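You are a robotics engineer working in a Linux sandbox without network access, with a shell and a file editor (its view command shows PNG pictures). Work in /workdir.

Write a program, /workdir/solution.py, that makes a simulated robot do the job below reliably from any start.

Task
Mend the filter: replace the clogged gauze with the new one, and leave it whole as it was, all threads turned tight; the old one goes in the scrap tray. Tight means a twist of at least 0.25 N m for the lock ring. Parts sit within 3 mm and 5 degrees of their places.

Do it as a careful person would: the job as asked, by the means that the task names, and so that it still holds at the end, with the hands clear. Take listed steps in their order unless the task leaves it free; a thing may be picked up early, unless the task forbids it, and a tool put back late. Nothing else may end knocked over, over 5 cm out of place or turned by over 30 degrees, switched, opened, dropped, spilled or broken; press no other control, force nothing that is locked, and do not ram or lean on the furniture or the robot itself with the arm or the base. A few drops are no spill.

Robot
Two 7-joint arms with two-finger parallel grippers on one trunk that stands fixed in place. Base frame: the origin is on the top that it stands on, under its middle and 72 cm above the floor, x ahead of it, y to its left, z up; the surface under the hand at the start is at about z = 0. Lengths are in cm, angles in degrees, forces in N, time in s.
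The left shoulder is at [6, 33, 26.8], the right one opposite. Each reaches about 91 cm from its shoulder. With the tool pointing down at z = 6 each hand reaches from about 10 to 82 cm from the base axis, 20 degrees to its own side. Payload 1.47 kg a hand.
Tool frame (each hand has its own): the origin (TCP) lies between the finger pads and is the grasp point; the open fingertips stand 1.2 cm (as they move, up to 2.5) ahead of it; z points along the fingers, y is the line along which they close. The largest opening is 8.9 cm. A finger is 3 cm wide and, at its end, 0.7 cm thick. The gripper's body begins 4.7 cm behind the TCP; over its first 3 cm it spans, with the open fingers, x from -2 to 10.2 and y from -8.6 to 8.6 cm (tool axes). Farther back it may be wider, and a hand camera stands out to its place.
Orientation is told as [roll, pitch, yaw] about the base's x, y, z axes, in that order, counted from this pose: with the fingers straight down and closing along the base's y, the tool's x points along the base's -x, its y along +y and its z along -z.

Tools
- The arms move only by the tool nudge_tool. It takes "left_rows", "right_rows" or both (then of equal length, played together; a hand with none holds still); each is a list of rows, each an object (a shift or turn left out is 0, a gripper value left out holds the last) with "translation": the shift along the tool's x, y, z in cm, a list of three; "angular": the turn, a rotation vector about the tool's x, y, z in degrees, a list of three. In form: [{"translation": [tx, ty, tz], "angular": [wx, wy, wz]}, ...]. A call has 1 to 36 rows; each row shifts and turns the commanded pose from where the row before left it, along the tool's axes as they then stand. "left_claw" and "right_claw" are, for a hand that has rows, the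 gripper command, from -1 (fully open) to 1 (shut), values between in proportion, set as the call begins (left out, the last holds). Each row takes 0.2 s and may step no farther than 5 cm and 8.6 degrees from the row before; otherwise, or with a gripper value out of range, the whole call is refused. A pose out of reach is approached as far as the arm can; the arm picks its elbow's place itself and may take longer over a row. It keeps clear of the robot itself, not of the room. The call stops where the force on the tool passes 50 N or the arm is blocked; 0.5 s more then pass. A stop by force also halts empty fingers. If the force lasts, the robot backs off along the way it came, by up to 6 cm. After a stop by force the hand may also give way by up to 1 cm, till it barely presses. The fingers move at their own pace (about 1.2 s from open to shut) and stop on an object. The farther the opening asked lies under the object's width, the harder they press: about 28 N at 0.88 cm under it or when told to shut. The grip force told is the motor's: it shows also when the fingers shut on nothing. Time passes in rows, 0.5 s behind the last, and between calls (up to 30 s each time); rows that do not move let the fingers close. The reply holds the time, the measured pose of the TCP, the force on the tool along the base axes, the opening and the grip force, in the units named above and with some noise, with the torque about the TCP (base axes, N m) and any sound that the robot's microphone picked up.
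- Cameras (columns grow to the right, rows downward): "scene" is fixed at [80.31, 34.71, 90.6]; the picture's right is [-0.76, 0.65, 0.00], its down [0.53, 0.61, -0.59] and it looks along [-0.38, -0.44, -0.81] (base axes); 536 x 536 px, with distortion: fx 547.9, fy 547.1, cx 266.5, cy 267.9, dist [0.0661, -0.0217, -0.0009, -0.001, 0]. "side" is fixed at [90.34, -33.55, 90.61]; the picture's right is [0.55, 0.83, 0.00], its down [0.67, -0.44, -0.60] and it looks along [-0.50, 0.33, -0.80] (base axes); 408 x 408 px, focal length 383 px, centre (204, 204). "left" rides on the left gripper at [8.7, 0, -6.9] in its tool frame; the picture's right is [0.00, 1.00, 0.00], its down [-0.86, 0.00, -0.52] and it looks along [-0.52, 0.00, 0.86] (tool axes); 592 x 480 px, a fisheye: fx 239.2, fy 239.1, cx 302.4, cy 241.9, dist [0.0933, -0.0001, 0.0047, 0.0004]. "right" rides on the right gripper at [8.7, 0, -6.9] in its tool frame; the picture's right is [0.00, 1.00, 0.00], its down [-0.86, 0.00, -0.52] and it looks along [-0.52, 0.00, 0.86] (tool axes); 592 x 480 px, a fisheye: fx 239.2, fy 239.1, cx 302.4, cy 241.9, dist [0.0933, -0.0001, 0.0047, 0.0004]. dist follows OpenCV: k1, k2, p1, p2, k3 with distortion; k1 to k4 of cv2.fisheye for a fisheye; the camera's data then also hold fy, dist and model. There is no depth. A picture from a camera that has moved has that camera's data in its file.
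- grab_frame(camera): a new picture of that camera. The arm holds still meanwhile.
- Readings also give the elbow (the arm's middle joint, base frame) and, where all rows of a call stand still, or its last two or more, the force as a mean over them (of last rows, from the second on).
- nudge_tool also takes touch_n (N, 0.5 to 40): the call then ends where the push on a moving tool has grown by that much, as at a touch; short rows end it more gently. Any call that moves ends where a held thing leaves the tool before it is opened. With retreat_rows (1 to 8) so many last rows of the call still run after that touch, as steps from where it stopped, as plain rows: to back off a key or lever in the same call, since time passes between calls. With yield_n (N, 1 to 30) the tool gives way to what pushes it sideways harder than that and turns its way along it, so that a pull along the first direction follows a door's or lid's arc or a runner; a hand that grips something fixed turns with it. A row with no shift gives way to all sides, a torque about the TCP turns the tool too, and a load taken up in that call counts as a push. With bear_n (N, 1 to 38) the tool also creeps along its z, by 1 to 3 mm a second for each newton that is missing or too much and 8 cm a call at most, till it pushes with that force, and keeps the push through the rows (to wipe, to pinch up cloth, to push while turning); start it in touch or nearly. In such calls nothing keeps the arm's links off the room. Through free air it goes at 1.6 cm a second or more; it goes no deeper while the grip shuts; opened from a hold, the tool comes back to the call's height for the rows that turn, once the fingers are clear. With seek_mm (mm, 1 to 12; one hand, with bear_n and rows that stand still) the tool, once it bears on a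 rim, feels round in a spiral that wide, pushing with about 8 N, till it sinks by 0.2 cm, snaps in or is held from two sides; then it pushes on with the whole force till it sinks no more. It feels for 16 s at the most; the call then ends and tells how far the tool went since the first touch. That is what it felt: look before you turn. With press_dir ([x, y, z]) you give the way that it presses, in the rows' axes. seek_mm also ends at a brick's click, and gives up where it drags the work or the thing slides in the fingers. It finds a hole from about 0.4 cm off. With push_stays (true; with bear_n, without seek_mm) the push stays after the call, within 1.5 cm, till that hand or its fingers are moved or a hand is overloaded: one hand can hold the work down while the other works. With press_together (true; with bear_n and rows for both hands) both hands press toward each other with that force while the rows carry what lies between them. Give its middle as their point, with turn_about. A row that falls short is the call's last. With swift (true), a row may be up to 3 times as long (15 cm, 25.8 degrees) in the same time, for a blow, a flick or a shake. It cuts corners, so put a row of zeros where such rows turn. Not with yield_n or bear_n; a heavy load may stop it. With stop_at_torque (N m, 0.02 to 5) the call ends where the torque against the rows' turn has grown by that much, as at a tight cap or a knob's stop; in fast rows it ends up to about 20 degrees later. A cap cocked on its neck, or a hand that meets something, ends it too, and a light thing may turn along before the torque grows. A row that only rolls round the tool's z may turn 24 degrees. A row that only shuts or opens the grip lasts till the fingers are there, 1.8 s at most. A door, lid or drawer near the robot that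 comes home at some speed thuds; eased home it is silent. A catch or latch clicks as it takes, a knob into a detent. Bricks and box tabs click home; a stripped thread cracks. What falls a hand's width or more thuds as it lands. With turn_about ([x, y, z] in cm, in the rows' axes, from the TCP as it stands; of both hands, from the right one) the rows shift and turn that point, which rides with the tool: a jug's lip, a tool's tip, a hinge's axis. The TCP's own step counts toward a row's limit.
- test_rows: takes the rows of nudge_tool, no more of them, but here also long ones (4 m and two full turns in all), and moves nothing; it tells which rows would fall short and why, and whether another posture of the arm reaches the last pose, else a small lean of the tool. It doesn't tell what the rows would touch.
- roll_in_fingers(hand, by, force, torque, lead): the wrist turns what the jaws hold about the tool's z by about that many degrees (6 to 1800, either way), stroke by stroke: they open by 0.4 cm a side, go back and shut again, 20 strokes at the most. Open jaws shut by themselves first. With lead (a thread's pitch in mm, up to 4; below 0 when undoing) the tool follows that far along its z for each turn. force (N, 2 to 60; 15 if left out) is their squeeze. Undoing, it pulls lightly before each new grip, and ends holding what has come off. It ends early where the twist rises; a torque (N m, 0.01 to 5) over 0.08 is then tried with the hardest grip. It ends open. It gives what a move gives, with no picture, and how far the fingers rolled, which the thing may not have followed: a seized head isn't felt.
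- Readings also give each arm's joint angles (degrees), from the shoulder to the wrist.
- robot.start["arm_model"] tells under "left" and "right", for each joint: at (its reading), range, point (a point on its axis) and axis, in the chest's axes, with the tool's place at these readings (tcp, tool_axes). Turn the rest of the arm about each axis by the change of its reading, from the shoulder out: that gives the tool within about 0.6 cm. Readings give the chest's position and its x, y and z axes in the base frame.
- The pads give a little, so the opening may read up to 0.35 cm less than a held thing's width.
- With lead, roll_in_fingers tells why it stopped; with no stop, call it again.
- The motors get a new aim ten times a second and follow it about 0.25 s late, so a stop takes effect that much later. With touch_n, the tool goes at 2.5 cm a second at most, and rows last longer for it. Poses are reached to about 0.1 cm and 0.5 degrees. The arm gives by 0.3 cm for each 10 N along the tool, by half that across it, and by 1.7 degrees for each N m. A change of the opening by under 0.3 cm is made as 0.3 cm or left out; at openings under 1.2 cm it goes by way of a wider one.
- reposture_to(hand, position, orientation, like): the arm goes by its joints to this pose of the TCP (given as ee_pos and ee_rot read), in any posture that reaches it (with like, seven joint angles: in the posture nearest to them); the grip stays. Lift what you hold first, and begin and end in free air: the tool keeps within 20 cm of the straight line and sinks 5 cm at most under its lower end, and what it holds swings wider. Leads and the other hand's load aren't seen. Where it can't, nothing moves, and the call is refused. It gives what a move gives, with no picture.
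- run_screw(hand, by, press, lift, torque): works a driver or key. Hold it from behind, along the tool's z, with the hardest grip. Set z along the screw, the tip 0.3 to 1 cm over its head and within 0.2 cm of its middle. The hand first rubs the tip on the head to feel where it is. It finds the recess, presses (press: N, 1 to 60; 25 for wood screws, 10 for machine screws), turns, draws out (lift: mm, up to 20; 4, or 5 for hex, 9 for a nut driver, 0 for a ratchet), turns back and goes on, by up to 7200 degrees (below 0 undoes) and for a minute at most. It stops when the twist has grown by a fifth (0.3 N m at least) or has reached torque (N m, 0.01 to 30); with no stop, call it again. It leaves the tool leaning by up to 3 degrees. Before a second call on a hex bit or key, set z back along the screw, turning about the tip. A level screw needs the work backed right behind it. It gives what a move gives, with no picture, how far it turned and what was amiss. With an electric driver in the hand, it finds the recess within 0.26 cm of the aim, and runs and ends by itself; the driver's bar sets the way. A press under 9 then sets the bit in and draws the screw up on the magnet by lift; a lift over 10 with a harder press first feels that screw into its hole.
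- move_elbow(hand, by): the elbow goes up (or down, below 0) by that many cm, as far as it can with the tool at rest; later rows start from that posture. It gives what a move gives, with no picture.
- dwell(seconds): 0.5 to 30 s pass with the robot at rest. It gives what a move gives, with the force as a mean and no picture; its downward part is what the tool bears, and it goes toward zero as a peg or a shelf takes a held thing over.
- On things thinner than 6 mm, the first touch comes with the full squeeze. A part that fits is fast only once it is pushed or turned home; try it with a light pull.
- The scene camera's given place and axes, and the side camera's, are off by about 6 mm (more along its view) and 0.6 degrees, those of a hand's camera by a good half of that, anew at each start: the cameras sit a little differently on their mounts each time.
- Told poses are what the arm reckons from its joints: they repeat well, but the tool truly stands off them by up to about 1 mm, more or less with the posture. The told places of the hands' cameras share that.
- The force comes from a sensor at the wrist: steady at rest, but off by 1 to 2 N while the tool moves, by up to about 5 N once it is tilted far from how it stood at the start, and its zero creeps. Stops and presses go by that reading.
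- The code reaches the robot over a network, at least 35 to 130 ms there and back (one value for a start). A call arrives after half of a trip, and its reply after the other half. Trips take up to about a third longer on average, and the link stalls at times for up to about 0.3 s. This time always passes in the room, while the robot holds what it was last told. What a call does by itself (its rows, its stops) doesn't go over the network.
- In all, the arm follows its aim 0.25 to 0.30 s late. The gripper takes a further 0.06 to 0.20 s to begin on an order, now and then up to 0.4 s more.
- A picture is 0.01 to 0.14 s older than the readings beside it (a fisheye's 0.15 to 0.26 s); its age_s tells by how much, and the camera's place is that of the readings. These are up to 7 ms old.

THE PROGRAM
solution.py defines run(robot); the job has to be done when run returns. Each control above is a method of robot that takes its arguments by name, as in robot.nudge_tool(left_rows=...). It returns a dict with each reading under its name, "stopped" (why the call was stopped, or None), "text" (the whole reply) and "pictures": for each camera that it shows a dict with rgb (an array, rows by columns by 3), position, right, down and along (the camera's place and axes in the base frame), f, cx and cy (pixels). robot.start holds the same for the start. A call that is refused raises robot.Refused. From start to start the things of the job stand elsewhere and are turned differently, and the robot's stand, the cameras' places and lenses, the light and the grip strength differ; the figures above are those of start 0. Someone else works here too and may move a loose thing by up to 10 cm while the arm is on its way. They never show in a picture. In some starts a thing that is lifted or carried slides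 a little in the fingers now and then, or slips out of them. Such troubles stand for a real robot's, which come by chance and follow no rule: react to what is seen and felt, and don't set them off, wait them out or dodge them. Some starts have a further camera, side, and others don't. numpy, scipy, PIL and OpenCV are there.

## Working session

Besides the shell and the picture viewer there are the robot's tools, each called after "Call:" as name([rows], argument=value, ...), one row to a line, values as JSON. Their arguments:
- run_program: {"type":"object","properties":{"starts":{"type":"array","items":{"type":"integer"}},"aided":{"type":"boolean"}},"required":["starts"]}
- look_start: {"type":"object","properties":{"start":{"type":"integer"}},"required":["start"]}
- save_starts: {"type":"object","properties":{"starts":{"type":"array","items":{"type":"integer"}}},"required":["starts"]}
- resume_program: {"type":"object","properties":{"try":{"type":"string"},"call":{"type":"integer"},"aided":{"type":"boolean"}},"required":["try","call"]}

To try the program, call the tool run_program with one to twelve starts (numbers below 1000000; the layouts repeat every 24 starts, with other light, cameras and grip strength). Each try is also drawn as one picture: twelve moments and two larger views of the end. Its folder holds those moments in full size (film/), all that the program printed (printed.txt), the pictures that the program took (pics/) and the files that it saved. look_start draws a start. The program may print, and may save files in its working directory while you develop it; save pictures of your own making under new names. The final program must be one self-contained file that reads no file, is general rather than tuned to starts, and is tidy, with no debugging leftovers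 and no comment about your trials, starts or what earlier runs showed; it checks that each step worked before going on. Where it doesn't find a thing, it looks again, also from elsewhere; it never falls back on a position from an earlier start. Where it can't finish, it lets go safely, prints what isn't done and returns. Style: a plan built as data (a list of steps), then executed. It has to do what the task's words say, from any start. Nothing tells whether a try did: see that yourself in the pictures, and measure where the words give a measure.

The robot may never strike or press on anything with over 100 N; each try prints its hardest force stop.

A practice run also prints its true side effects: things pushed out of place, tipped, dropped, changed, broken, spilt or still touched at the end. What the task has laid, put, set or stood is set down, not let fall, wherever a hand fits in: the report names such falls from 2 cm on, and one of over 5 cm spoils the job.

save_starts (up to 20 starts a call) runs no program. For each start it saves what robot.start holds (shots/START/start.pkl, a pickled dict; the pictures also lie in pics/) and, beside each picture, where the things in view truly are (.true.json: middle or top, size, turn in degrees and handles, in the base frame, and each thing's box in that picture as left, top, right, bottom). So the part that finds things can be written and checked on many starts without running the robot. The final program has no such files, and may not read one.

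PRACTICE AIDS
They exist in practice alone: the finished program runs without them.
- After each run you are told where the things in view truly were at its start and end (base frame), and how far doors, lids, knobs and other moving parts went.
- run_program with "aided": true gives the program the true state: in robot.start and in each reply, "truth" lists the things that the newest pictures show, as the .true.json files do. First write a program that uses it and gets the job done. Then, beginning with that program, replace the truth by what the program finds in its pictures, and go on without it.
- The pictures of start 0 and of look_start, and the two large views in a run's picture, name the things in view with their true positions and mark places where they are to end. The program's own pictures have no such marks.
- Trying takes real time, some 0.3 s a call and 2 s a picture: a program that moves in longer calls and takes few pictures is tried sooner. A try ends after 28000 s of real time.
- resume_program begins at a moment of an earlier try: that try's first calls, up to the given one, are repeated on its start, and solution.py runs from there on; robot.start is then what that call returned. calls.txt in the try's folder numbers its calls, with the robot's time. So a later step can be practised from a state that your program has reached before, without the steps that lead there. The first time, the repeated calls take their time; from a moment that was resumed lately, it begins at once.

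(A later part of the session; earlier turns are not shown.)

```bash
cd /workdir && cat src/3_sight.py src/4_drive.py
```

```text
# ---------------------------------------------------------------- seeing

# Colours as tests on log(green / red), log(green / blue) and log(green), all less the table's.
COLOURS = {
    "table": lambda a, b, v: (a + b > -0.1) & between(a, -0.08, 0.2) & between(b, -0.12, 0.3) & (v > -1.2),
    "other": lambda a, b, v: ~COLOURS["table"](a, b, v),
    "red": lambda a, b, v: (a < -0.85) & (b < 0.45) & (v > -2.2),
    "blue": lambda a, b, v: (a > 0.25) & (b < -0.45) & (v > -1.6),
    "wood": lambda a, b, v: between(a, -0.5, -0.22) & (b > 0.1) & (v > -1.5),
    "rust": lambda a, b, v: between(a, -0.85, -0.33) & (b > 0) & (v < -0.5),
    "white": lambda a, b, v: between(a, -0.2, -0.03) & between(b, -0.3, -0.08) & (v > -0.1),
    "steel": lambda a, b, v: (between(a, -0.18, 0.03) & between(b, -0.35, -0.07) & (v < 0.15)
                              | (v < -1.1) & (np.abs(a) < 0.3) & between(b, -0.4, 0.2)),
}

# How things look from afar: the score that a match needs, and their slices (see match).
LOOKS = {
    "filter": (0.15, [("red", 16.5, 0, 1.1), ("blue", 8.0, 0, 3.0)]),
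    "stand": (0.33, [("wood", 2.8, 0, 2.2), ("wood", 0.6, 0, 2.2)]),
    "tray": (0.4, [("white", 1.5, TRAY_HALF - 0.3, 0)]),
    "new gauze": (0.3, [("steel", z, 0, 1.3) for z in (0.8, 3.0, 5.3)]),
    "clogged gauze": (0.3, [("rust", z, 0, 1.3) for z in (0.8, 3.0, 5.3)]),
    "magnet rod": (0.3, [("red", 5.3, 0, 1.1)]),
    "canister": (0.3, [("blue", 1.2, 0, 3.0), ("steel", 7.6, 0, 2.0)]),
    "flow baffle": (0.3, [("white", 1.5, 0, 1.5)]),
}
FALLEN_LOOKS = {"new gauze": [("steel", 1.5, 0, 1.3)], "clogged gauze": [("rust", 1.5, 0, 1.3)],
                "magnet rod": [("red", 1.3, 0, 1.1)], "canister": [("blue", 3.0, 0, 1.8)],
                "flow baffle": [("white", 1.5, 0, 1.1)]}


def mounted(told, mount):
    """A camera's told place and axes, corrected by a shift and a turn in its own frame."""
    eye, axes = told
    return eye + axes @ mount[:3], axes @ Rotation.from_rotvec(mount[3:], degrees=True).as_matrix()


class View:
    """A picture with its camera; balls are those of the robot, which may hide things."""

    def __init__(self, picture, balls, mount):
        axes = np.column_stack([picture[k] for k in ("right", "down", "along")])
        self.told = np.array(picture["position"], float), Rotation.from_matrix(axes).as_matrix()
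        self.eye, self.axes = mounted(self.told, mount)
        self.focal = np.array([picture["f"], picture.get("fy", picture["f"])], float)
        self.centre = np.array([picture["cx"], picture["cy"]], float)
        self.fisheye = picture.get("model") == "fisheye"
        self.dist = np.r_[picture.get("dist", []), np.zeros(5)]
        self.rgb = np.asarray(picture["rgb"], np.float32)
        self.widest = 1.6 if self.fisheye else np.arctan(0.6 * np.hypot(*self.rgb.shape[:2]) / self.focal[0])
        log = np.log(cv2.GaussianBlur(self.rgb, (0, 0), 0.8) + 6)
        tone = np.dstack([log[..., 1] - log[..., 0], log[..., 1] - log[..., 2], log[..., 1]])
        green = (tone.min(2) > 0) & between(tone[..., 0] + tone[..., 1], 0.2, 0.5) & (tone[..., 2] > 4.2)
        self.tone = tone - (np.median(tone[green], axis=0) if green.sum() > 500 else np.float32((0.11, 0.19, 5.1)))
        self.depth = self.depth_of(balls)
        self.shades = np.log(self.rgb + 25)

    def bent(self, angle):
        """Distance from the picture's centre, in focal lengths, of a ray at an angle to the axis."""
        k = self.dist
        if self.fisheye:
            return angle * np.polyval([k[3], k[2], k[1], k[0], 1], angle ** 2)
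        slope = np.tan(np.minimum(angle, self.widest))
        return slope * np.polyval([k[4], k[1], k[0], 1], slope ** 2)

    def pixels(self, points):
        p = (points - self.eye) @ self.axes
        off = np.hypot(p[..., 0], p[..., 1]) + 1e-9
        scale = self.bent(np.arctan2(off, p[..., 2])) / off
        return (p[..., :2] * scale[..., None] * self.focal + self.centre).astype(np.float32)

    def depth_of(self, balls):
        """How far each fourth pixel sees before it meets the robot; 0 outside a fisheye's circle."""
        rows, columns = np.mgrid[1.5:self.rgb.shape[0]:4, 1.5:self.rgb.shape[1]:4]
        flat = (np.dstack([columns, rows]) - self.centre) / self.focal
        off = np.linalg.norm(flat, axis=2) + 1e-9
        angles = np.linspace(0, self.widest, 200)
        angle = np.interp(off, self.bent(angles), angles)
        rays = np.dstack([flat * (np.sin(angle) / off)[..., None], np.cos(angle)]) @ self.axes.T
        centres = balls[:, :3] - self.eye
        range2 = (centres ** 2).sum(1)
        apart = range2 > (balls[:, 3] + 1.5) ** 2
        along = rays @ centres[apart].T
        met = (along > 0) & (range2[apart] - along ** 2 < (balls[apart, 3] + 0.4) ** 2)
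        depth = np.where(met, along - balls[apart, 3], 1e3).min(2, initial=1e3)
        return np.where(self.fisheye & (off > 1.15), 0, depth).astype(np.float32)

    def sees(self, points):
        """Which points of a grid are in the picture and not behind the robot."""
        depth = cv2.remap(self.depth, (self.pixels(points) - 1.5) / 4, None, cv2.INTER_NEAREST)
        return depth > np.linalg.norm(points - self.eye, axis=-1)

    def shows(self, colour, points):
        """How far the picture has a colour where it shows the points of a grid."""
        mask = COLOURS[colour](*np.moveaxis(self.tone, 2, 0)).astype(np.float32)
        return cv2.remap(mask, self.pixels(points), None, cv2.INTER_LINEAR)

    def edge_strength(self, points, tangents, blur):
        """How clearly the picture has an edge along the tangent at each point of a grid, up to 1."""
        at = self.pixels(points)
        along = self.pixels(points + 0.05 * tangents) - at
        along *= blur / (np.linalg.norm(along, axis=-1, keepdims=True) + 1e-9)
        shades = cv2.GaussianBlur(self.shades, (0, 0), 0.8 * blur)
        strengths = []
        for way in (along[..., ::-1] * np.float32((1, -1)), along):
            before, after = [cv2.remap(shades, at + side * way, None, cv2.INTER_CUBIC) for side in (-1, 1)]
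            change = np.linalg.norm(after - before, axis=-1)
            strengths.append(change / (change + 0.2))
        return strengths[0] - strengths[1]


def grid(low, high, step, z=0.0):
    x, y = np.meshgrid(np.arange(low[0], high[0], step), np.arange(low[1], high[1], step), indexing="ij")
    return np.dstack([x, y, np.full_like(x, z)])


def share_of(view, colour, place, half, z):
    """How much of a level rectangle at a place (x, y, turn) shows a colour."""
    points = grid(np.negative(half), half, 0.5, z) @ turn(UP, place[2]).T + (place[0], place[1], 0)
    return (view.shows(colour, points) * view.sees(points)).mean()


def find_table(views):
    """The least and greatest x and y of the green top that the robot stands on."""
    points = grid((-80.0, -120.0), (110.0, 120.0), 1.0)
    votes = [(v.shows("table", points) > 0.5, v.sees(points) & (np.linalg.norm(points - v.eye, axis=2) < 2 * v.eye[2]))
             for v in views]
    green = sum(g & s for g, s in votes) > 0.3 * sum(s for _, s in votes)
    labels, _ = ndimage.label(ndimage.binary_opening(green, np.ones((3, 3))))
    sizes = np.bincount(labels[np.linalg.norm(points, axis=2) < 45], minlength=labels.max() + 1)
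    sizes[0] = 0
    top = points[sizes[labels] > 0.1 * sizes.max()][:, :2]
    return np.percentile(top, (0.3, 99.7), axis=0)


def find_leaflet(views, table):
    """The leaflet's place (x, y, turn) whose outline best covers what hides the table, or None."""
    points = grid(table[0], table[1], 1.0)
    green = [v.shows("table", points) * v.sees(points) for v in views]
    evidence = [(v.sees(points) - 2.5 * g).astype(np.float32) for v, g in zip(views, green)]
    corners = np.array([(x, *yz) for x in (-LEAFLET_HALF, LEAFLET_HALF) for yz in LEAFLET_SECTION])

    def fit(place):
        solid, total = corners @ turn(UP, place[2]).T + (place[0], place[1], 0), 0.0
        for view, weights in zip(views, evidence):
            stretch = view.eye[2] / np.maximum(view.eye[2] - solid[:, 2:], 2)
            cast = (view.eye + (solid - view.eye) * stretch)[:, :2] - table[0]
            outline = cv2.convexHull(np.round(cast[:, ::-1] * 16).astype(np.int32))
            total += weights[cv2.fillConvexPoly(np.zeros(weights.shape, np.uint8), outline, 1, shift=4) > 0].sum()
        return total

    bare, tries = np.max(green, axis=0), []
    for angle in np.arange(0.0, 180.0, 12.0):
        foot = block_distance(grid((-24.0, -24.0), (25.0, 25.0), 1.0), (0, 0, angle), (LEAFLET_HALF, 9.0), 1) == 0
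        share = cv2.filter2D(np.pad(bare, 24, constant_values=1), -1, foot / foot.sum())[24:-24, 24:-24]
        tries += [(x, y, angle + flip) for x, y, _ in points[::3, ::3][share[::3, ::3] < 0.2] for flip in (0, 180)]
    if not tries:
        return None
    fits = []
    for place in sorted(tries, key=fit)[-6:]:
        simplex = np.vstack([place, place + np.diag([2.0, 2.0, 6.0])])
        fits.append(optimize.minimize(lambda p: -fit(p), place, method="Nelder-Mead",
                                      options={"initial_simplex": simplex, "xatol": 0.1, "fatol": 2}))
    best = min(fits, key=lambda f: f.fun)
    return best.x if -best.fun > 700 else None


def match(views, room, points, step, slices, angle=0.0):
    """For each grid point, how well the views show a thing there, up to 1.

    A slice is (colour, height, half sizes, rounding): a level outline that has the colour inside
    and lacks it in a band around."""
    offsets = grid((-12.0, -12.0), (12.01, 12.01), step)
    total, weight = 0.0, 0.0
    for view in views:
        score, known = 0.0, 1.0
        for colour, z, half, rounding in slices:
            apart = block_distance(offsets, (0, 0, angle), half, 1, rounding)
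            inner, band = [k / k.sum() for k in (apart == 0, between(apart, 0.6, 2.0))]
            level = points + z * UP
            seen = (view.sees(level) & ~room.hides(view.eye, level)).astype(np.float32)
            shown = view.shows(colour, level) * seen
            share = cv2.filter2D(seen, -1, inner)
            score += (cv2.filter2D(shown, -1, inner) / np.maximum(share, 0.3) - cv2.filter2D(shown, -1, band))
            known *= share
        trust = known * np.minimum(1, view.focal[0] / np.linalg.norm(points - view.eye, axis=2) / 6)
        total, weight = total + trust * score / len(slices), weight + trust
    return total / (weight + 0.3)


def find_thing(views, room, name, low, high, doubted=(), lost=False):
    """The best match (x, y, turn) in an area where nothing else is known to stand, or None.

    A match at a doubted spot gives way to others; a lost part may have fallen over."""
    needed, slices = LOOKS[name]
    size = max(np.min(half) + rounding for _, _, half, rounding in slices)
    step, angles = (0.5, [0.0]) if size < 4 else (1.0, np.arange(0.0, 180.0, 10.0))
    points = grid(np.maximum(low, room.table[0] + 3), np.minimum(high, room.table[1] - 3), step)
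    if not points.size:
        return None
    vacant = ((room.things_distance(points, (name,)) > 0.5) & (room.walls_distance(points) > 1)
              & (room.feet_distance(points) > size))
    scores = np.array([match(views, room, points, step, slices, angle) for angle in angles])
    if lost:
        scores = np.maximum(scores, match(views, room, points, step, FALLEN_LOOKS[name]))
    good = vacant & (scores > needed)
    if not good.any():
        return None
    scores -= sum(0.15 * (np.linalg.norm(points[..., :2] - xy, axis=2) < 3) for xy in doubted)
    angle, *cell = np.argwhere(good)[scores[good].argmax()]
    return np.r_[points[tuple(cell)][:2], angles[angle]]


def find_board_turn(views, room, xy):
    """How the board under the filter at a spot is turned."""
    points, slices = grid(xy - 13, xy + 13.5, 1.0), [("other", 1.2, BOARD_HALF - 0.3, 0)]
    return max(np.arange(0.0, 180.0, 5.0), key=lambda angle: match(views, room, points, 1.0, slices, angle)[13, 13])


def fit_mount(sightings):
    """The camera mount under which (view, point) pairs of one spot agree best, and the spots that they give."""
    def spots(mount):
        found = []
        for view, point in sightings:
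            eye, axes = mounted(view.told, mount)
            ray = axes @ view.axes.T @ (point - view.eye)
            found.append((eye + ray * (point[2] - eye[2]) / ray[2])[:2])
        return np.array(found)

    def misfit(mount):
        found = spots(mount)
        return np.r_[(found - found.mean(0)).ravel() / 0.04, mount / (0.25, 0.25, 0.45, 0.35, 0.35, 0.35)]

    mount = optimize.least_squares(misfit, np.zeros(6)).x
    return mount, spots(mount)


# Round things as cylinders (radius, top, bottom), from the middle of their top; a hole's rim has no length.
SHAPES = {
    "knob": [(1.06, 0, -1.75)],
    "canister": [(0.56, 0, 0), (2.13, -0.1, -6.6)],
    "baffle": [(1.02, 0, 0), (1.51, 0, -1.05)],
    "gauze": [(1.17, 0, 0), (1.42, 0, -5.6)],
    "stand": [(0.6, 0, 0), (2.4, 0, -3.0)],
}

# Parts on the bare table: for each tilt that one can rest at, the height of its middle and its cylinders
# from there. The lock ring slides along the canister.
RESTS = {
    "knob": {tilt: (z, [(1.15, 3.05, 1.35), (0.45, 1.35, -3.05)]) for tilt, z in ((0, 3.05), (81, 1.0))},
    "gauze": {tilt: (z, [(1.17, 2.9, 2.9), (1.42, 2.9, -2.9), (1.17, -2.9, -2.9)]) for tilt, z in ((0, 2.9), (90, 1.45))},
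    "baffle": {tilt: (z, [(1.02, 0.9, 0.9), (1.55, 0.9, -0.15), (1.1, -0.15, -0.9)])
               for tilt, z in ((0, 0.9), (90, 1.56), (180, 0.9))},
    "canister": {tilt: (z, [(0.56, 3.9, 3.9), (2.14, 3.9, -3.6), (2.48, -3.6, -3.9), (2.93, ring, ring - 2.3)])
                 for tilt, z, ring in ((0, 3.9, -1.6), (97, 2.65, -2.7), (98, 2.7, -2.0), (99, 2.75, -1.3),
                                       (101, 2.8, -0.6), (90, 2.9, 0.1), (86, 2.8, 0.8))},
}
Rest = namedtuple("Rest", "fit middle azimuth tilt")


def outline(shape, eye):
    """Points and tangents of the edges of a shape that an eye sees, all in the shape's frame."""
    facing, distance = np.degrees(np.arctan2(eye[1], eye[0])), np.hypot(eye[0], eye[1])
    edges = []
    for radius, top, bottom in shape:
        half = np.degrees(np.arccos(min(radius / distance, 1)))
        edges += [(angle, radius, top, 1) for angle in np.arange(0, 360, 6)]
        if bottom < top:
            shown = half if eye[2] > bottom else 180
            edges += [(facing + angle, radius, bottom, 1) for angle in np.arange(-shown, shown, 9)]
        if half > 0:
            edges += [(facing + side * half, radius, z, 0) for side in (-1, 1) for z in np.arange(bottom, top, 0.3)]
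    angle, radius, z, rim = np.array(edges, float).T
    points = np.c_[radius[:, None] * heading(angle), z]
    tangents = np.c_[rim[:, None] * heading(angle + 90), 1 - rim]
    rays = points + np.linspace(0.01, 0.6, 60)[:, None, None] * (eye - points)
    hidden = sum(between(rays[..., 2], bottom, top) & (np.hypot(rays[..., 0], rays[..., 1]) < radius - 0.02)
                 for radius, top, bottom in shape).any(0)
    return points[~hidden], tangents[~hidden]


def best_shift(views, solid, place, axes, span, step, blur):
    """The level shift of a solid that fits some views best: that fit, up to 1, and its place."""
    places, fits = place + grid((-span, -span), (span + 1e-6, span + 1e-6), step).reshape(-1, 3), 0.0
    for view in views:
        points, tangents = outline(solid, (view.eye - place) @ axes)
        fits += view.edge_strength(places[:, None] + points @ axes.T, tangents @ axes.T, blur).mean(1) / len(views)
    return fits.max(), places[fits.argmax()]


def fit_upright(view, shape, top, reach):
    """How well an upright shape near a place fits a view, and where the middle of its top is then."""
    for span, step, blur in ((reach, 0.12, 1.6), (0.36, 0.06, 1.0), (0.1, 0.02, 0.8)):
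        fit, top = best_shift([view], SHAPES[shape], top, np.eye(3), span, step, blur)
    return fit, top


def fit_rest(views, shape, xy, tilt):
    """The best fit of a part that rests on the table near a spot at a tilt, which may point any way."""
    z, solid = RESTS[shape][tilt]
    middle, azimuth = at_height(xy, z), 0.0
    for span, step, blur, swings in ((4.5, 0.3, 3.0, range(0, 360, 10)), (0.48, 0.12, 1.6, range(-9, 10, 3)),
                                     (0.16, 0.04, 1.0, range(-2, 3))):
        fits = {azimuth + swing: best_shift(views, solid, middle, tipped(azimuth + swing, tilt), span, step, blur)
                for swing in (swings if tilt % 180 else [0])}
        azimuth, (fit, middle) = max(fits.items(), key=lambda item: item[1][0])
    return Rest(fit, middle, azimuth, tilt)

# ---------------------------------------------------------------- moving

# script gives, for an array of options, the tool's poses from the work backward to where it begins;
# shape is the hand's meanwhile, near names what it is meant to come near, liking favours options.
Work = namedtuple("Work", "hand script options shape near liking", defaults=((), 0.0))
Stance = namedtuple("Stance", "score slack option posture")
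YAWS = np.arange(-180.0, 180.0, 15.0)


def other_hand(hand):
    return HANDS[1 - HANDS.index(hand)]


class Driver:
    """The robot, with its last readings, its commanded poses and what it knows of the room."""

    def __init__(self, robot):
        self.robot, self.reply, self.rng = robot, robot.start, np.random.default_rng(0)
        self.arms = {hand: Arm(robot.start, hand) for hand in HANDS}
        self.room = Room([(0.0, 0.0)] + [arm.points[0, :2] for arm in self.arms.values()])
        self.aim = {hand: self.pose(hand) for hand in HANDS}
        self.load = {hand: [] for hand in HANDS}  # capsules of what each hand holds
        self.eyes, self.mounts = {}, {}  # each hand camera's told place in the tool frame, and how it is off
        self.homes, self.parked = {}, set()
        self.varied = False  # after a trouble, chance has a say among stances that are nearly as good

    def read(self, hand, name):
        return np.array(self.reply[f"{hand}_{name}"], float)

    def posture(self, hand):
        return self.read(hand, "joint angles")

    def pose(self, hand):
        rotation = Rotation.from_euler("xyz", self.read(hand, "ee_rot"), degrees=True)
        return self.read(hand, "ee_pos"), rotation.as_matrix() @ TOOL_DOWN

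    def hand_balls(self, hand):
        return balls_of(hand_shape(self.read(hand, "width")) + self.load[hand])

    def balls(self, hand, posture=None):
        centres, radii, _ = self.arms[hand].balls(self.posture(hand) if posture is None else posture,
                                                  self.hand_balls(hand))
        return np.c_[centres[0], radii]

    def look(self, camera):
        self.rest()
        return self.view(camera, self.robot.grab_frame(camera=camera)["pictures"][camera])

    def view(self, camera, picture):
        if camera in HANDS:
            place, axes = self.pose(camera)
            eye = self.eyes.setdefault(camera, (picture["position"] - place) @ axes)
            picture = {**picture, "position": place + axes @ eye}
        balls = np.vstack([Space.MAST] + [self.balls(hand) for hand in HANDS])
        return View(picture, balls, self.mounts.get(camera, np.zeros(6)))

    def hear(self, reply):
        """Take the readings of a reply; returns why the call was stopped, if it was."""
        self.reply = reply
        for hand in HANDS:
            if self.load[hand] and self.read(hand, "finger_force") < 4:
                self.load[hand], self.aim[hand] = [], self.pose(hand)
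                raise Slip(f"the part has slipped from the {hand} hand")
        return reply["stopped"]

    def rest(self):
        self.hear(self.robot.dwell(seconds=0.5))

    def nudge(self, hand, rows, **options):
        return self.hear(self.robot.nudge_tool(**{f"{hand}_rows": rows}, **options))

    def grip(self, hand, width):
        """Drive the fingers to an opening; returns the opening that they reach."""
        self.nudge(hand, [{}, {}], **{f"{hand}_claw": float(np.clip(1 - width / 4.45, -1, 1))})
        return self.read(hand, "width")

    def release(self, hand, width):
        self.load[hand] = []
        self.grip(hand, width)

    def glide(self, hand, poses, **options):
        """Go through poses, one in each row; returns why it stopped short."""
        rows = [{"translation": ((b - a) @ axes).tolist(),
                 "angular": Rotation.from_matrix(axes.T @ then).as_rotvec(degrees=True).tolist()}
                for (a, axes), (b, then) in zip([self.aim[hand]] + poses, poses)]
        self.aim[hand] = poses[-1]
        for first in range(0, len(rows), 36):
            stopped = self.nudge(hand, rows[first:first + 36], **options)
            if stopped:
                self.aim[hand] = self.pose(hand)
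                return stopped
        return None

    def move(self, hand, place, axes, step=3.0, turn_step=8.0, **options):
        """Go straight to a pose, in rows of at most step and turn_step; returns why it stopped short."""
        start, now = self.aim[hand]
        twist = Rotation.from_matrix(now.T @ axes).as_rotvec(degrees=True)
        count = int(max(np.linalg.norm(place - start) / step, np.linalg.norm(twist) / turn_step)) + 1
        poses = [(start + share * (place - start), now @ Rotation.from_rotvec(share * twist, degrees=True).as_matrix())
                 for share in np.linspace(0, 1, count + 1)[1:]]
        return self.glide(hand, poses, **options)

    def settle(self, hand, place, axes, within=0.05):
        """Go to a pose in free air and take out what is left of the error."""
        for _ in range(5):
            stopped = self.move(hand, place, axes)
            self.rest()
            self.aim[hand] = at, now = self.pose(hand)
            if stopped or np.abs(at - place).max() < within and np.abs(now - axes).max() < 0.012:
                break
        if np.linalg.norm(at - place) > 0.5:
            raise Trouble(f"the {hand} hand does not get to {place.round(1)}")

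    def roll(self, hand, yaw, **options):
        """Turn a tool that points down by an angle about the upright; returns why it stopped short."""
        count = int(abs(yaw) / 12) + 1
        stopped = self.nudge(hand, [{"angular": [0, 0, -yaw / count]}] * count, **options)
        self.aim[hand] = self.pose(hand)
        return stopped

    def fence_in(self):
        """Find how far each shoulder can turn before it meets the leaflet."""
        for hand, arm in self.arms.items():
            now, swings = self.posture(hand)[0], np.arange(-180.0, 181.0, 2.0)
            centres, radii, links = arm.balls(np.outer(swings, np.eye(7)[0]), self.hand_balls(hand))
            clearance = (self.room.walls_distance(centres) - radii)[:, links == 1].min(1)
            blocked = swings[clearance < min(1.0, np.interp(now, swings, clearance) - 0.3)]
            arm.fence = blocked[blocked < now].max(initial=-180), blocked[blocked > now].min(initial=180)

    def choose_homes(self, xy):
        """Choose the postures to rest in: the hands high up, turned outward and away from the work at a spot."""
        q = np.array([(first, 15, third, 100, 0, 65, 0)
                      for first in range(-160, 110, 10) for third in range(-135, 91, 15)], float)
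        for hand, arm in self.arms.items():
            shape = balls_of(hand_shape(8.9))
            centres, radii, _ = arm.balls(q, shape)
            away = (np.linalg.norm(centres[..., :2] - xy, axis=2) - radii).min(1)
            slack = Space(arm, self.room, Space.MAST, shape).slack(q)
            awkward = np.abs(q[:, 0] + q[:, 2] + 80) / 30 + np.abs(q[:, 2]) / 100
            self.homes[hand] = q[np.argmax(np.minimum(slack, 4) + np.minimum(away, 11) - awkward)]

    def park(self, hand):
        if hand not in self.parked:
            if not self.travel(hand, self.homes[hand]):
                raise Trouble(f"the {hand} arm finds no way aside")
            self.parked.add(hand)

    def space(self, work):
        idle = other_hand(work.hand)
        return Space(self.arms[work.hand], self.room, self.balls(idle, self.homes[idle]), balls_of(work.shape), work.near)

    def stance(self, work, seed=0):
        """The option and the posture to begin in that give most room for a work with least strain."""
        arm, space, repeats = self.arms[work.hand], self.space(work), 300 // len(work.options) + 4
        options = np.concatenate([work.options] * repeats)
        liking = np.tile(work.liking + self.varied * self.rng.random(len(work.options)), repeats)
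        poses = [(np.broadcast_to(place, (len(options), 3)), axes) for place, axes in work.script(options)]
        first, reached = arm.solve(arm.seeds(np.random.default_rng(seed), *poses[0]), *poses[0])
        slack = np.where(reached, space.slack(first), -9)
        kept = np.argsort(-slack)[:max(np.sum(slack > -1), 1)]
        least, q = space.follow(first[kept], [(place[kept], axes[kept]) for place, axes in poses[1:]])
        least = np.minimum(least, slack[kept])
        effort = np.abs(q - self.posture(work.hand)) @ (1, 1, 1, 1, 1, 1, 0.4)
        score = (np.minimum(least, 2.5) + 2 * np.minimum(least - 0.5, 0) + liking[kept]
                 - 0.001 * effort - 0.005 * arm.strain(q))
        best = score.argmax()
        return Stance(score[best], least[best], options[kept[best]], q[best])

    def slack_ahead(self, work, option):
        """The least room for a work from the posture that the arm is in."""
        poses = work.script(np.array([option]))[::-1]
        return self.space(work).follow(self.posture(work.hand)[None], poses)[0][0]

    def take(self, work):
        """Bring a hand to where a work begins, with the other one parked; returns the option chosen, or None."""
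        self.park(other_hand(work.hand))
        for _ in range(2):
            for seed in (0, *self.rng.integers(1, 10 ** 6, 2)):
                stance = self.stance(work, seed)
                if (stance.slack > -0.7 and self.travel(work.hand, stance.posture)
                        and self.slack_ahead(work, stance.option) > min(stance.slack, 0.5) - 0.6):
                    return stance.option
        return None

    def travel(self, hand, goal):
        """Go through free air to the tool pose of a posture; tells whether the arm got there."""
        arm = self.arms[hand]
        self.parked.discard(hand)
        for spare in (1.5, 1.5, 0.8, 0.3):
            space = Space(arm, self.room, self.balls(other_hand(hand)), self.hand_balls(hand))
            way = space.route(self.posture(hand), goal, self.rng, 40 if self.load[hand] else 60, spare)
            if way is not None:
                all(self.swing(hand, posture) for posture in way)
            place, axes = arm.pose(goal)
            if np.abs(self.pose(hand)[0] - place).max() < 1 and np.abs(self.pose(hand)[1] - axes).max() < 0.05:
                return True
        return False

    def swing(self, hand, goal):
        """Go straight by the joints, in short swings; tells whether the arm kept to that way."""
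        arm, start = self.arms[hand], self.posture(hand)
        for q in np.linspace(start, goal, int(np.abs(goal - start)[:6].max() / 45) + 2)[1:]:
            place, axes = arm.pose(q)
            angles = Rotation.from_matrix(axes[0] @ TOOL_DOWN).as_euler("xyz", degrees=True)
            try:
                stopped = self.hear(self.robot.reposture_to(hand=hand, position=place[0].tolist(),
                                                            orientation=angles.tolist(), like=q.tolist()))
            except self.robot.Refused:
                return False
            self.aim[hand] = self.pose(hand)
            if stopped or np.abs(self.balls(hand) - self.balls(hand, q)).max() > 6:
                return False
        return True
```

```bash
cd /workdir && sed -n 305,420p src/5_job.py; cat dev/aid.py; cat dev/y2.py; cat dev/build.sh
```

```text
                   key=lambda rest: rest.fit, default=None)
        self.log("rest", part.name, xy, rest)
        if rest is None or rest.fit < 0.15:
            self.doubted[part.name].append(xy)
            raise Trouble(f"the {part.name} is not found")
        self.set_place(part.name, rest.middle)
        self.set_part(part, part.name)
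        if rest.tilt:
            self.stand_up(part, rest)

    def stand_up(self, part, rest):
        """Take a part that has fallen over, tip it back and set it on a bare spot."""
        drv, choices = self.drv, []
        for hand in drv.mounts:
            for azimuth in rest.azimuth + np.array([0, 180] if part.shape == "gauze" else [0]):
                hold = righting_hold(hand, part, rest.tilt)
                top = rest.middle + RESTS[part.shape][0][0] * tipped(azimuth, rest.tilt)[:, 2]
                yaws = YAWS if rest.tilt == 180 else np.array([azimuth + 180])
                choices.append((hold, top, self.part_work(hold, part.name, top[:2], yaws)))
        hold, top, work = max(choices, key=lambda choice: drv.stance(choice[2]).score)
        self.hold, self.origin, self.last_hand = hold, part.name, hold.hand
        drv.grip(hold.hand, part.width + OPENING)
        yaw = drv.take(work)
        self.set_part(part, None)
        if yaw is None:
            raise Trouble(f"no arm has room at the fallen {part.name}")
        self.grasp(None, part_poses(hold, top[:2], top[2], yaw))
        self.hold = hold._replace(tilt=-90 if rest.tilt == 180 else 0)
        self.put(part.name)

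    # ------------------------------------------------------------ moving parts

    def part_work(self, hold, place, xy, options=YAWS, liking=0.0):
        """The work of taking or leaving a part at a place; options are yaws, or spots with yaws."""
        part, top = hold.part, top_at(hold.part, place, hold.tilt)

        def script(o):
            spot, yaw = (xy, o) if o.ndim == 1 else (o[:, :2], o[:, 2])
            return ([held_pose(hold, spot, top + share * rise(part), yaw) for share in (0, 0.5, 1)]
                    + [glance_pose(hold, spot, top, yaw)])

        return Work(hold.hand, script, options, hand_shape(part.width + OPENING) + load_of(hold), (place,), liking)

    def choose_hold(self, part, places):
        """The hold that has most room at some places, and that room."""
        choices = []
        for lean in LEANS:
            for hand in self.drv.mounts:
                hold = hold_on(hand, part, lean)
                stances = [self.drv.stance(self.part_work(hold, p, self.places[p][:2])) for p in places]
                worth = min(s.score for s in stances) + 0.4 * (hand == self.last_hand) - abs(lean) / 70
                choices.append((worth, min(s.slack for s in stances), hold))
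            _, slack, hold = max(choices, key=lambda choice: choice[0])
            if slack > 1.0:
                break
        return hold, slack

    def free_spot(self, hold):
        """A bare spot on the table for a part: near the filter, but away from other things and from the edge."""
        room, drv = self.room, self.drv
        points = grid(room.table[0] + 7, room.table[1] - 6, 3.0)
        bare = np.max([v.shows("table", points) * v.sees(points) for v in self.views], axis=0) > 0.5
        apart = np.min([room.things_distance(points), room.walls_distance(points), room.feet_distance(points)], axis=0)
        spots, apart = points[bare & (apart > 6)][:, :2], apart[bare & (apart > 6)]
        if not len(spots):
            raise Trouble("the table has no bare spot")
        inside = np.minimum(spots - room.table[0], room.table[1] - spots).min(1)
        away = np.linalg.norm(spots - self.places["filter"][:2], axis=1)
        liking = (np.minimum(apart, 10) + 0.5 * np.minimum(inside, 16) - 0.4 * away) / 5
        best = np.argsort(-liking)[:24]
        options = np.array([(*spots[i], yaw) for i in best for yaw in YAWS[::4]])
        work = self.part_work(hold, hold.part.name, None, options, np.repeat(liking[best], len(YAWS[::4])))
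        return drv.stance(work).option[:2]

    def holding(self):
        return any(self.drv.load.values())

    def carry(self, part, goal):
        """Take a part from where it is to the filter, the stand, the tray or the table."""
        goal, ends = (part.name, []) if goal == "table" else (goal, [goal])
        if not self.holding():
            if self.where[part] is None:
                self.find_lost(part, goal)
            if self.where[part] == goal != "filter":
                return
            hold, slack = self.choose_hold(part, [self.where[part]] + ends)
            if slack < 0 and ends and part != ROD:  # no one hold does for both places
                self.pick(self.choose_hold(part, [self.where[part]])[0])
                self.put(part.name)
                hold, _ = self.choose_hold(part, [part.name, goal])
            self.pick(hold)
        try:
            self.put(goal)
        except Trouble:
            self.put_back()
            raise

    def put_back(self):
        """Set a part down that is still held, so that it can be taken anew."""
        if self.holding():
            self.put(self.origin if self.hold.part == ROD else self.hold.part.name)

    def pick(self, hold):
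        """Take a part, and see that the one under it has stayed."""
        drv, hand, part, place = self.drv, hold.hand, hold.part, self.where[hold.part]
        self.hold, self.origin, self.last_hand = hold, place, hand
        drv.grip(hand, part.width + OPENING)
        yaw, xy = self.visit(place, lambda xy: self.part_work(hold, place, xy))
        pose = part_poses(hold, xy, top_at(part, place), yaw)
        self.grasp(place, pose)
        if place == "filter" and part in (CANISTER, BAFFLE):
            drv.move(hand, *glance_pose(hold, xy, part.seat, yaw))
            if self.measure(hand, drv.look(hand), place) is None:
                self.set_down(place, pose)
                raise Trouble(f"what is under the {part.name} does not stay when it is lifted")



# ---- development aids
import pickle, time, traceback, sys, zlib
np.set_printoptions(precision=2, suppress=True, linewidth=200)
SHOTS = []
LOG = open('log.txt', 'w')
NAMES = {'knob':['magnet rod'],'canister':['filter canister'],'baffle':['flow baffle'],'gauze':['gauze','clogged gauze'],'stand':['magnet stand'],'cup':[]}
TRUE = {'magnet rod':'magnet rod','canister':'filter canister','flow baffle':'flow baffle','clogged gauze':'clogged gauze','new gauze':'gauze'}
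def log(*w): print(*w, file=LOG, flush=True)
class Spy:
    def __init__(s, robot):
        s.r=robot; s.start=robot.start; s.Refused=robot.Refused; s.n=0; s.truth=robot.start.get('truth'); s.t=0; s.seen={}
    def __getattr__(s, name):
        def call(**kw):
            s.n+=1
            try: r=getattr(s.r,name)(**kw)
            except s.r.Refused as e:
                log('   #%d REFUSED'%s.n,name,str(e)[:150]); raise
            s.t=r.get('t',s.t)
            if name=='grab_frame':
                s.truth=r.get('truth'); s.pic=r['pictures'][kw['camera']]
                for t in things(s):
                    if 'centre' in t and t['name'] in ('gauze','magnet stand','scrap tray','leaflet') and t['centre'][2]<3.2:
                        o=s.seen.get(t['name'])
                        if o is not None and np.linalg.norm(np.subtract(o,t['centre']))>0.6: log('   #%d MOVED'%s.n,t['name'],o,t['centre']); print('MOVED',t['name'],o,t['centre'],'call',s.n)
                        s.seen[t['name']]=t['centre']
            extra=[l for l in r['text'].split('\n') if l and not l.startswith(('t:','left_','right_','chest','left joints','right joints','head pan'))]
            if name!='grab_frame' and extra and not (('touch_n' in kw and 'changed by as much' in extra[0] or 'torque grew' in extra[0]) and len(extra)==1):
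                log('   #%d'%s.n,name,' | '.join(extra)[:300])
            if name=='reposture_to':
                e=np.array(r[kw['hand']+'_joint angles'])-kw['like']
                if np.abs(e).max()>15: log('   #%d posture off'%s.n,np.round(kw['like']),e.round())
            return r
        return call
def things(spy):
    T=spy.truth or []
    return T.get('things',T) if isinstance(T,dict) else T
def small(pic):
    p=dict(pic); p['jpg']=cv2.imencode('.png',np.asarray(p.pop('rgb'),np.uint8))[1]; return p
Job.log=lambda s,*w: log('#%d t%.0f'%(s.drv.robot.n,s.drv.robot.t),*w)
AXIS=[]; HOLD={}
_measure=Job.measure
def measure(s,hand,view,place):
    xy=s.places[place][:2]; z,shape=s.stack(place)[0]; spy=s.drv.robot
    found=_measure(s,hand,view,place)
    c=[np.r_[t['centre'][:2],t['foot_top_z'][1],t['tilt']] for t in things(spy) if t['name'] in NAMES.get(shape,['scrap tray'] if place=='tray' else [])]
    if shape is None and place=='filter' and AXIS: c=[np.r_[AXIS[0],z,0]]
    true=min(c,key=lambda p:np.linalg.norm(p[:3]-np.r_[xy,z])) if c else None
    if shape=='knob' and not AXIS and true is not None: AXIS.append(true[:2])
    SHOTS[-1].update(kind='measure',place=place,shape=shape,xy=xy,top=z,true=true,found=found)
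    score=fit_upright(view,shape,at_height(xy if found is None else found,z),0.3)[0] if shape else 0
    s.log('measure',place,shape,'expected',xy,z,'true',true,'error',None if found is None or true is None else found-true[:2],'found',found,'score %.2f'%score)
    return found
Job.measure=measure
def inhand(drv,hand):
    hold=HOLD.get(hand)
    if not hold or not drv.load[hand]: return
    p,R=drv.pose(hand)
    for t in things(drv.robot):
        if t['name']==TRUE[hold.part.name]:
            up=tool_axes(0.0,hold.lean)[2]
            off=R.T@(np.array(t['centre'])-p)-(hold.top-up*t['size'][2]/2)
            SHOTS[-1].update(hold=tuple(hold[:1])+(tuple(hold.part),)+tuple(hold[2:]),off=off,tilt=t['tilt'])
            w='inhand',hold.part.name,'lean',hold.lean,'off',off,'tilt',t['tilt'],'width',drv.read(hand,'width'),'force',drv.read(hand,'finger_force')
            log('#%d'%drv.robot.n,*w)
            if np.abs(off).max()>0.33 or t['tilt']>2: print('SLID',*w,'call',drv.robot.n)
_grasp=Job.grasp
def grasp(s,place,pose):
    hold=s.hold; s.log('hold',hold.hand,hold.part.name,hold.lean,hold.tilt); HOLD[hold.hand]=hold
    _grasp(s,place,pose)
Job.grasp=grasp
_fr=fit_rest
def fit_rest(views,shape,xy,tilt):
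    t0=time.process_time(); r=_fr(views,shape,xy,tilt)
    SHOTS[-1].update(kind='rest',shape=shape,xy=xy,count=len(views))
    log('   rest',shape,'tilt',tilt,'fit %.2f'%r.fit,r.middle,r.azimuth,'cpu %.0f'%(time.process_time()-t0),[(t['centre'],t['tilt']) for t in SHOTS[-1]['truth'] if t['name'] in NAMES[shape]]); return r
_take=Driver.take
def take(s,work):
    o=_take(s,work)
    if o is None: return log('   no room',work.hand,work.near)
    log('   took',work.hand,'option',o,'slack %.1f'%s.slack_ahead(work,o),s.posture(work.hand).round(),'strain %.0f'%s.arms[work.hand].strain(s.posture(work.hand)[None])[0]); return o
Driver.take=take
_survey=Job.survey
def survey(s):
    _survey(s); s.log('survey',s.room.table.ravel(),s.room.leaflet,s.places)
_cal=Job.calibrate
def calibrate(s):
    _cal(s); s.log('mounts',s.drv.mounts,s.places['filter'])
PLAN=[p._replace(action={_survey:survey,_cal:calibrate}.get(p.action,p.action)) for p in PLAN]
_fm=fit_mount
def fit_mount(sg):
    r=_fm(sg); log('   leftover %.2f of %d'%(np.ptp(r[1],axis=0).max(),len(sg))); return r
_look=Driver.look
def look(s,camera):
    v=_look(s,camera)
    SHOTS.append(dict(kind='any',camera=camera,pic=small(s.robot.pic),truth=things(s.robot),n=s.robot.n,mount=s.mounts.get(camera),pose=s.pose(camera) if camera in HANDS else None,balls=np.vstack([Space.MAST]+[s.balls(h) for h in HANDS])))
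    if camera in HANDS: inhand(s,camera)
    return v
Driver.look=look
_run=run
def run(robot):
    spy=Spy(robot); t0=time.process_time()
    try: _run(spy)
    except Exception: traceback.print_exc(file=sys.stdout)
    print('calls',spy.n,'t %.0f'%spy.t,'cpu %.0f'%(time.process_time()-t0))
    pickle.dump(SHOTS,open('shots.pkl','wb'))

# practice for the recovery: each part is let fall over once, from close over a bare spot
RNG=np.random.default_rng(int(abs(time.time()*1000))%100000)
DONE=set(); _put=Job.put
def put(s,place):
    drv,hold=s.drv,s.hold; hand,part=hold.hand,hold.part
    if part in DONE: return _put(s,place)
    DONE.add(part)
    s.set_place(part.name,s.free_spot(hold),0.0)
    yaw,xy=s.visit(part.name,lambda xy:s.part_work(hold,part.name,xy))
    p,R=held_pose(hold,xy,top_at(part,part.name)+(5 if part==BAFFLE else 2.0),yaw)
    drv.move(hand,p+4*UP,R)
    lean=55 if part==BAFFLE else 48 if part==CANISTER else 30
    R2=R@turn(np.array([0,1.0,0]),lean)
    drv.move(hand,p,R2,step=0.5,touch_n=3)
    drv.load[hand]=[]; drv.grip(hand,8.0); drv.robot.dwell(seconds=3)
    s.log('LET FALL',part.name)
    raise Slip('practice')
Job.put=put
cd /workdir; cat src/[1-9]*.py $1 > solution.py; python3 -m pyflakes solution.py 2>/dev/null; python3 -c "import ast;ast.parse(open('solution.py').read())"
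```

```bash
cd /workdir && cat dev/r2.py; cat dev/r1.py; cat dev/common.py; cat dev/y1.py; ls runs | tail -5; ls dev
```

```text
import sys
args=sys.argv[1:]; sys.argv=['x']
exec(open('/workdir/dev/fake.py').read().split("if __name__")[0])
rng=np.random.default_rng(1)
def study(n):
    T=truth_of(n); F=Fake(n); Driver.view=lambda s,c,p:None; s=Job(F)
    s.room.table,s.room.leaflet=rooms[n]; s.views=[Bare()]
    if T['leaflet'] is not None: s.room.leaflet=T['leaflet']
    s.drv.fence_in(); s.drv.choose_homes(T['filter'][:2])
    for k in ('filter','tray','stand','new gauze'): s.set_place(k,T[k],T[k][2])
    s.drv.mounts={h:np.zeros(6) for h in HANDS}
    s.set_part(ROD,'stand')
    for p in (CANISTER,BAFFLE):
        h=s.choose_hold(p,['filter'])[0]; s.set_place(p.name,s.free_spot(h),0.0); s.set_part(p,p.name)
    s.set_part(OLD_GAUZE,None); part=OLD_GAUZE
    for k in range(10):
        while 1:
            a=s.places[rng.choice(['stand','tray','new gauze','canister'])][:2]; u=rng.random()
            xy=a*u+(1-u)*s.places['filter'][:2]+rng.normal(0,6,2); az=rng.uniform(0,360)
            P=at_height(xy+np.linspace(-2,2,3)[:,None]*heading(az),1.0)
            if s.room.things_distance(P).min()>1.5 and s.room.walls_distance(P).min()>1.5 and s.room.feet_distance(P).min()>1.5 and (xy>s.room.table[0]+2).all() and (xy<s.room.table[1]-2).all(): break
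        s.set_place(part.name,xy,0.0); out=[]
        for lean,tilt in ((65,90),(78,90),(-30,-90),(90,90),(-90,-90),(110,90),(-70,-90),(135,90),(-45,-90)):
            best=-9
            for hand in HANDS:
                hold=Hold(hand,part,lean,np.array((-1.1*np.sign(lean)*(abs(lean)<80),0,FINGERTIP))+2.4*tool_axes(0.0,lean)[2]-(0,0,1.0*(abs(lean)>=80)),tilt)
                best=max(best,s.drv.stance(s.part_work(hold,part.name,xy+2.9*heading(az),np.array([az+180*(tilt>0)]))).slack)
            out.append(best)
        print(n,'%.1f'%s.room.things_distance(P).min(),*['%5.1f'%o for o in out],flush=True)
for n in args: study(int(n))
exec(open('dev/common.py').read())
NAMES={'knob':['magnet rod'],'canister':['filter canister'],'baffle':['flow baffle'],'gauze':['gauze','clogged gauze']}
def cases(*pats):
    for r in runs(*pats):
        S=shots(r)
        for i,s in enumerate(S):
            if s['kind']=='rest':
                T=[t for x in S[i-2:i+1] for t in x['truth'] if t['name'] in NAMES[s['shape']]]
                t=min(T,key=lambda t:np.linalg.norm(np.array(t['centre'][:2])-s['xy'])) if T else None
                yield r,s['shape'],s['xy'],[view_of(x) for x in S[i+1-s['count']:i+1]],t
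if __name__=='__main__':
    ims=[]; seen=set()
    for r,shape,xy,V,t in cases(*sys.argv[1:]):
        if (r,shape) in seen: continue
        seen.add((r,shape))
        F=[fit_rest(V,shape,xy,k) for k in RESTS[shape]]; print([(f.tilt,round(float(f.fit),2)) for f in F]); R=max(F,key=lambda x:x.fit); print(r,shape,R,t and (t['centre'],t['tilt']))
        A=tipped(R.azimuth,R.tilt)
        for v in V:
            p,_=outline(RESTS[shape][R.tilt][1],(v.eye-R.middle)@A)
            ims.append(crop(v,R.middle,60 if shape=='canister' else 40,2 if shape=='canister' else 3,R.middle+p@A.T))
    sheet(ims,6)
import sys,pickle,time,glob,os,json
import numpy as np, cv2
exec(''.join(open('/workdir/src/'+f).read() for f in ('1_body.py','2_room.py','3_sight.py')))
np.set_printoptions(precision=2,suppress=True,linewidth=200)
def sheet(ims,c,out='view/a.png'):
    ims=list(ims)
    while len(ims)%c: ims.append(np.zeros_like(ims[0]))
    cv2.imwrite(out,np.vstack([np.hstack(ims[i:i+c]) for i in range(0,len(ims),c)]))
def shots(r): return pickle.load(open(r+'/shots.pkl','rb'))
def view_of(s,fix=True):
    p=dict(s['pic']); p['rgb']=cv2.imdecode(p.pop('jpg'),1)
    if fix and s['pose'] is not None: p['position']=s['pose'][0]+s['pose'][1]@(8.67,0,-6.92)
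    return View(p,s['balls'],np.zeros(6) if s['mount'] is None else s['mount'])
def runs(*pats): return [r for p in pats for r in sorted(glob.glob('runs/'+p+'_*')) if os.path.exists(r+'/shots.pkl')]
def crop(v,P,half=50,k=3,pts=None):
    c=v.pixels(np.array(P,float)[None])[0]
    M=np.float32([[k,0,k*half-k*c[0]],[0,k,k*half-k*c[1]]])
    im=cv2.warpAffine(v.rgb.astype(np.uint8)[...,::-1].copy(),M,(2*half*k,2*half*k),flags=cv2.INTER_CUBIC)
    if pts is not None:
        for u in v.pixels(pts): cv2.circle(im,tuple(np.round(M@np.r_[u,1]).astype(int)),1,(255,0,255),-1)
    return im

RNG=np.random.default_rng(int(abs(time.time()*1000))%100000)
def put(s,place):
    drv,hold=s.drv,s.hold; hand,part=hold.hand,hold.part
    s.set_place(part.name,s.free_spot(hold),0.0)
    yaw,xy=s.visit(part.name,lambda xy:s.part_work(hold,part.name,xy))
    p,R=drv.pose(hand); h=RNG.uniform(0,11); v=RNG.choice([0.0,4.0]); d=heading(RNG.uniform(0,360))
    drv.move(hand,p+h*UP-np.r_[d*v*0.6,0],R)
    drv.load[hand]=[]; p=drv.aim[hand][0]
    drv.glide(hand,[(p+np.r_[d*v*0.2*k,0],R) for k in range(1,7)],**{hand+'_claw':-0.6})
    drv.robot.dwell(seconds=4)
    for c in (hand,'scene'):
        drv.look(c)
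        T=[t for t in things(drv.robot) if t['name']==TRUE[part.name] or part==CANISTER and t['name']=='lock ring']
        if T: break
    print('DROP',part.name,'from z %.0f v %.0f at'%(p[2],v),p[:2].round(),[(t['centre'],t['tilt']) for t in T])
    s.where[part]=None
    for t in T: s.strays.append(np.r_[t['centre'][:2],0])
    s.furnish()
    if T and hand==c:
        drv.move(hand,*look_pose(np.array(T[0]['centre'][:2]),15.0,yaw)) if np.linalg.norm(np.array(T[0]['centre'][:2])-p[:2])<5 else None
        drv.look(hand); SHOTS[-1].update(kind='dropped',part=part.name)
Job.put=put
PLAN=PLAN[:9]
047_start6
047_start9
048_start2
049_start2
049_start7
aid.py
build.sh
cam0.py
col.py
common.py
e1.py
e10.py
e11.py
e12.py
e13.py
e14.py
e15.py
e16.py
e17.py
e18.py
e19.py
e2.py
e20.py
e21.py
e22.py
e3.py
e4.py
e5.py
e6.py
e7.py
e8.py
e9.py
ed.py
f1.py
f2.py
f3.py
f4.py
f5.py
fake.py
fit1.py
fit2.py
fkcheck.py
g1.py
g2.py
g3.py
g4.py
g5.py
g6.py
g7.py
g8.py
g9.py
h1.py
h2.py
h3.py
held.py
kin0.py
lib.py
list.py
mk.sh
mont.py
ov.py
ov2.py
prof.py
r1.py
r2.py
rect.py
rooms.pkl
shape.py
sv.py
t1.py
t2.py
t2b.py
t3.py
t4.py
t5.py
t6.py
t7.py
t8.py
t9.py
tab.py
tile.py
truth.py
x0.py
x1.py
x2.py
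x3.py
x4.py
x5.py
x6.py
y1.py
y2.py
```

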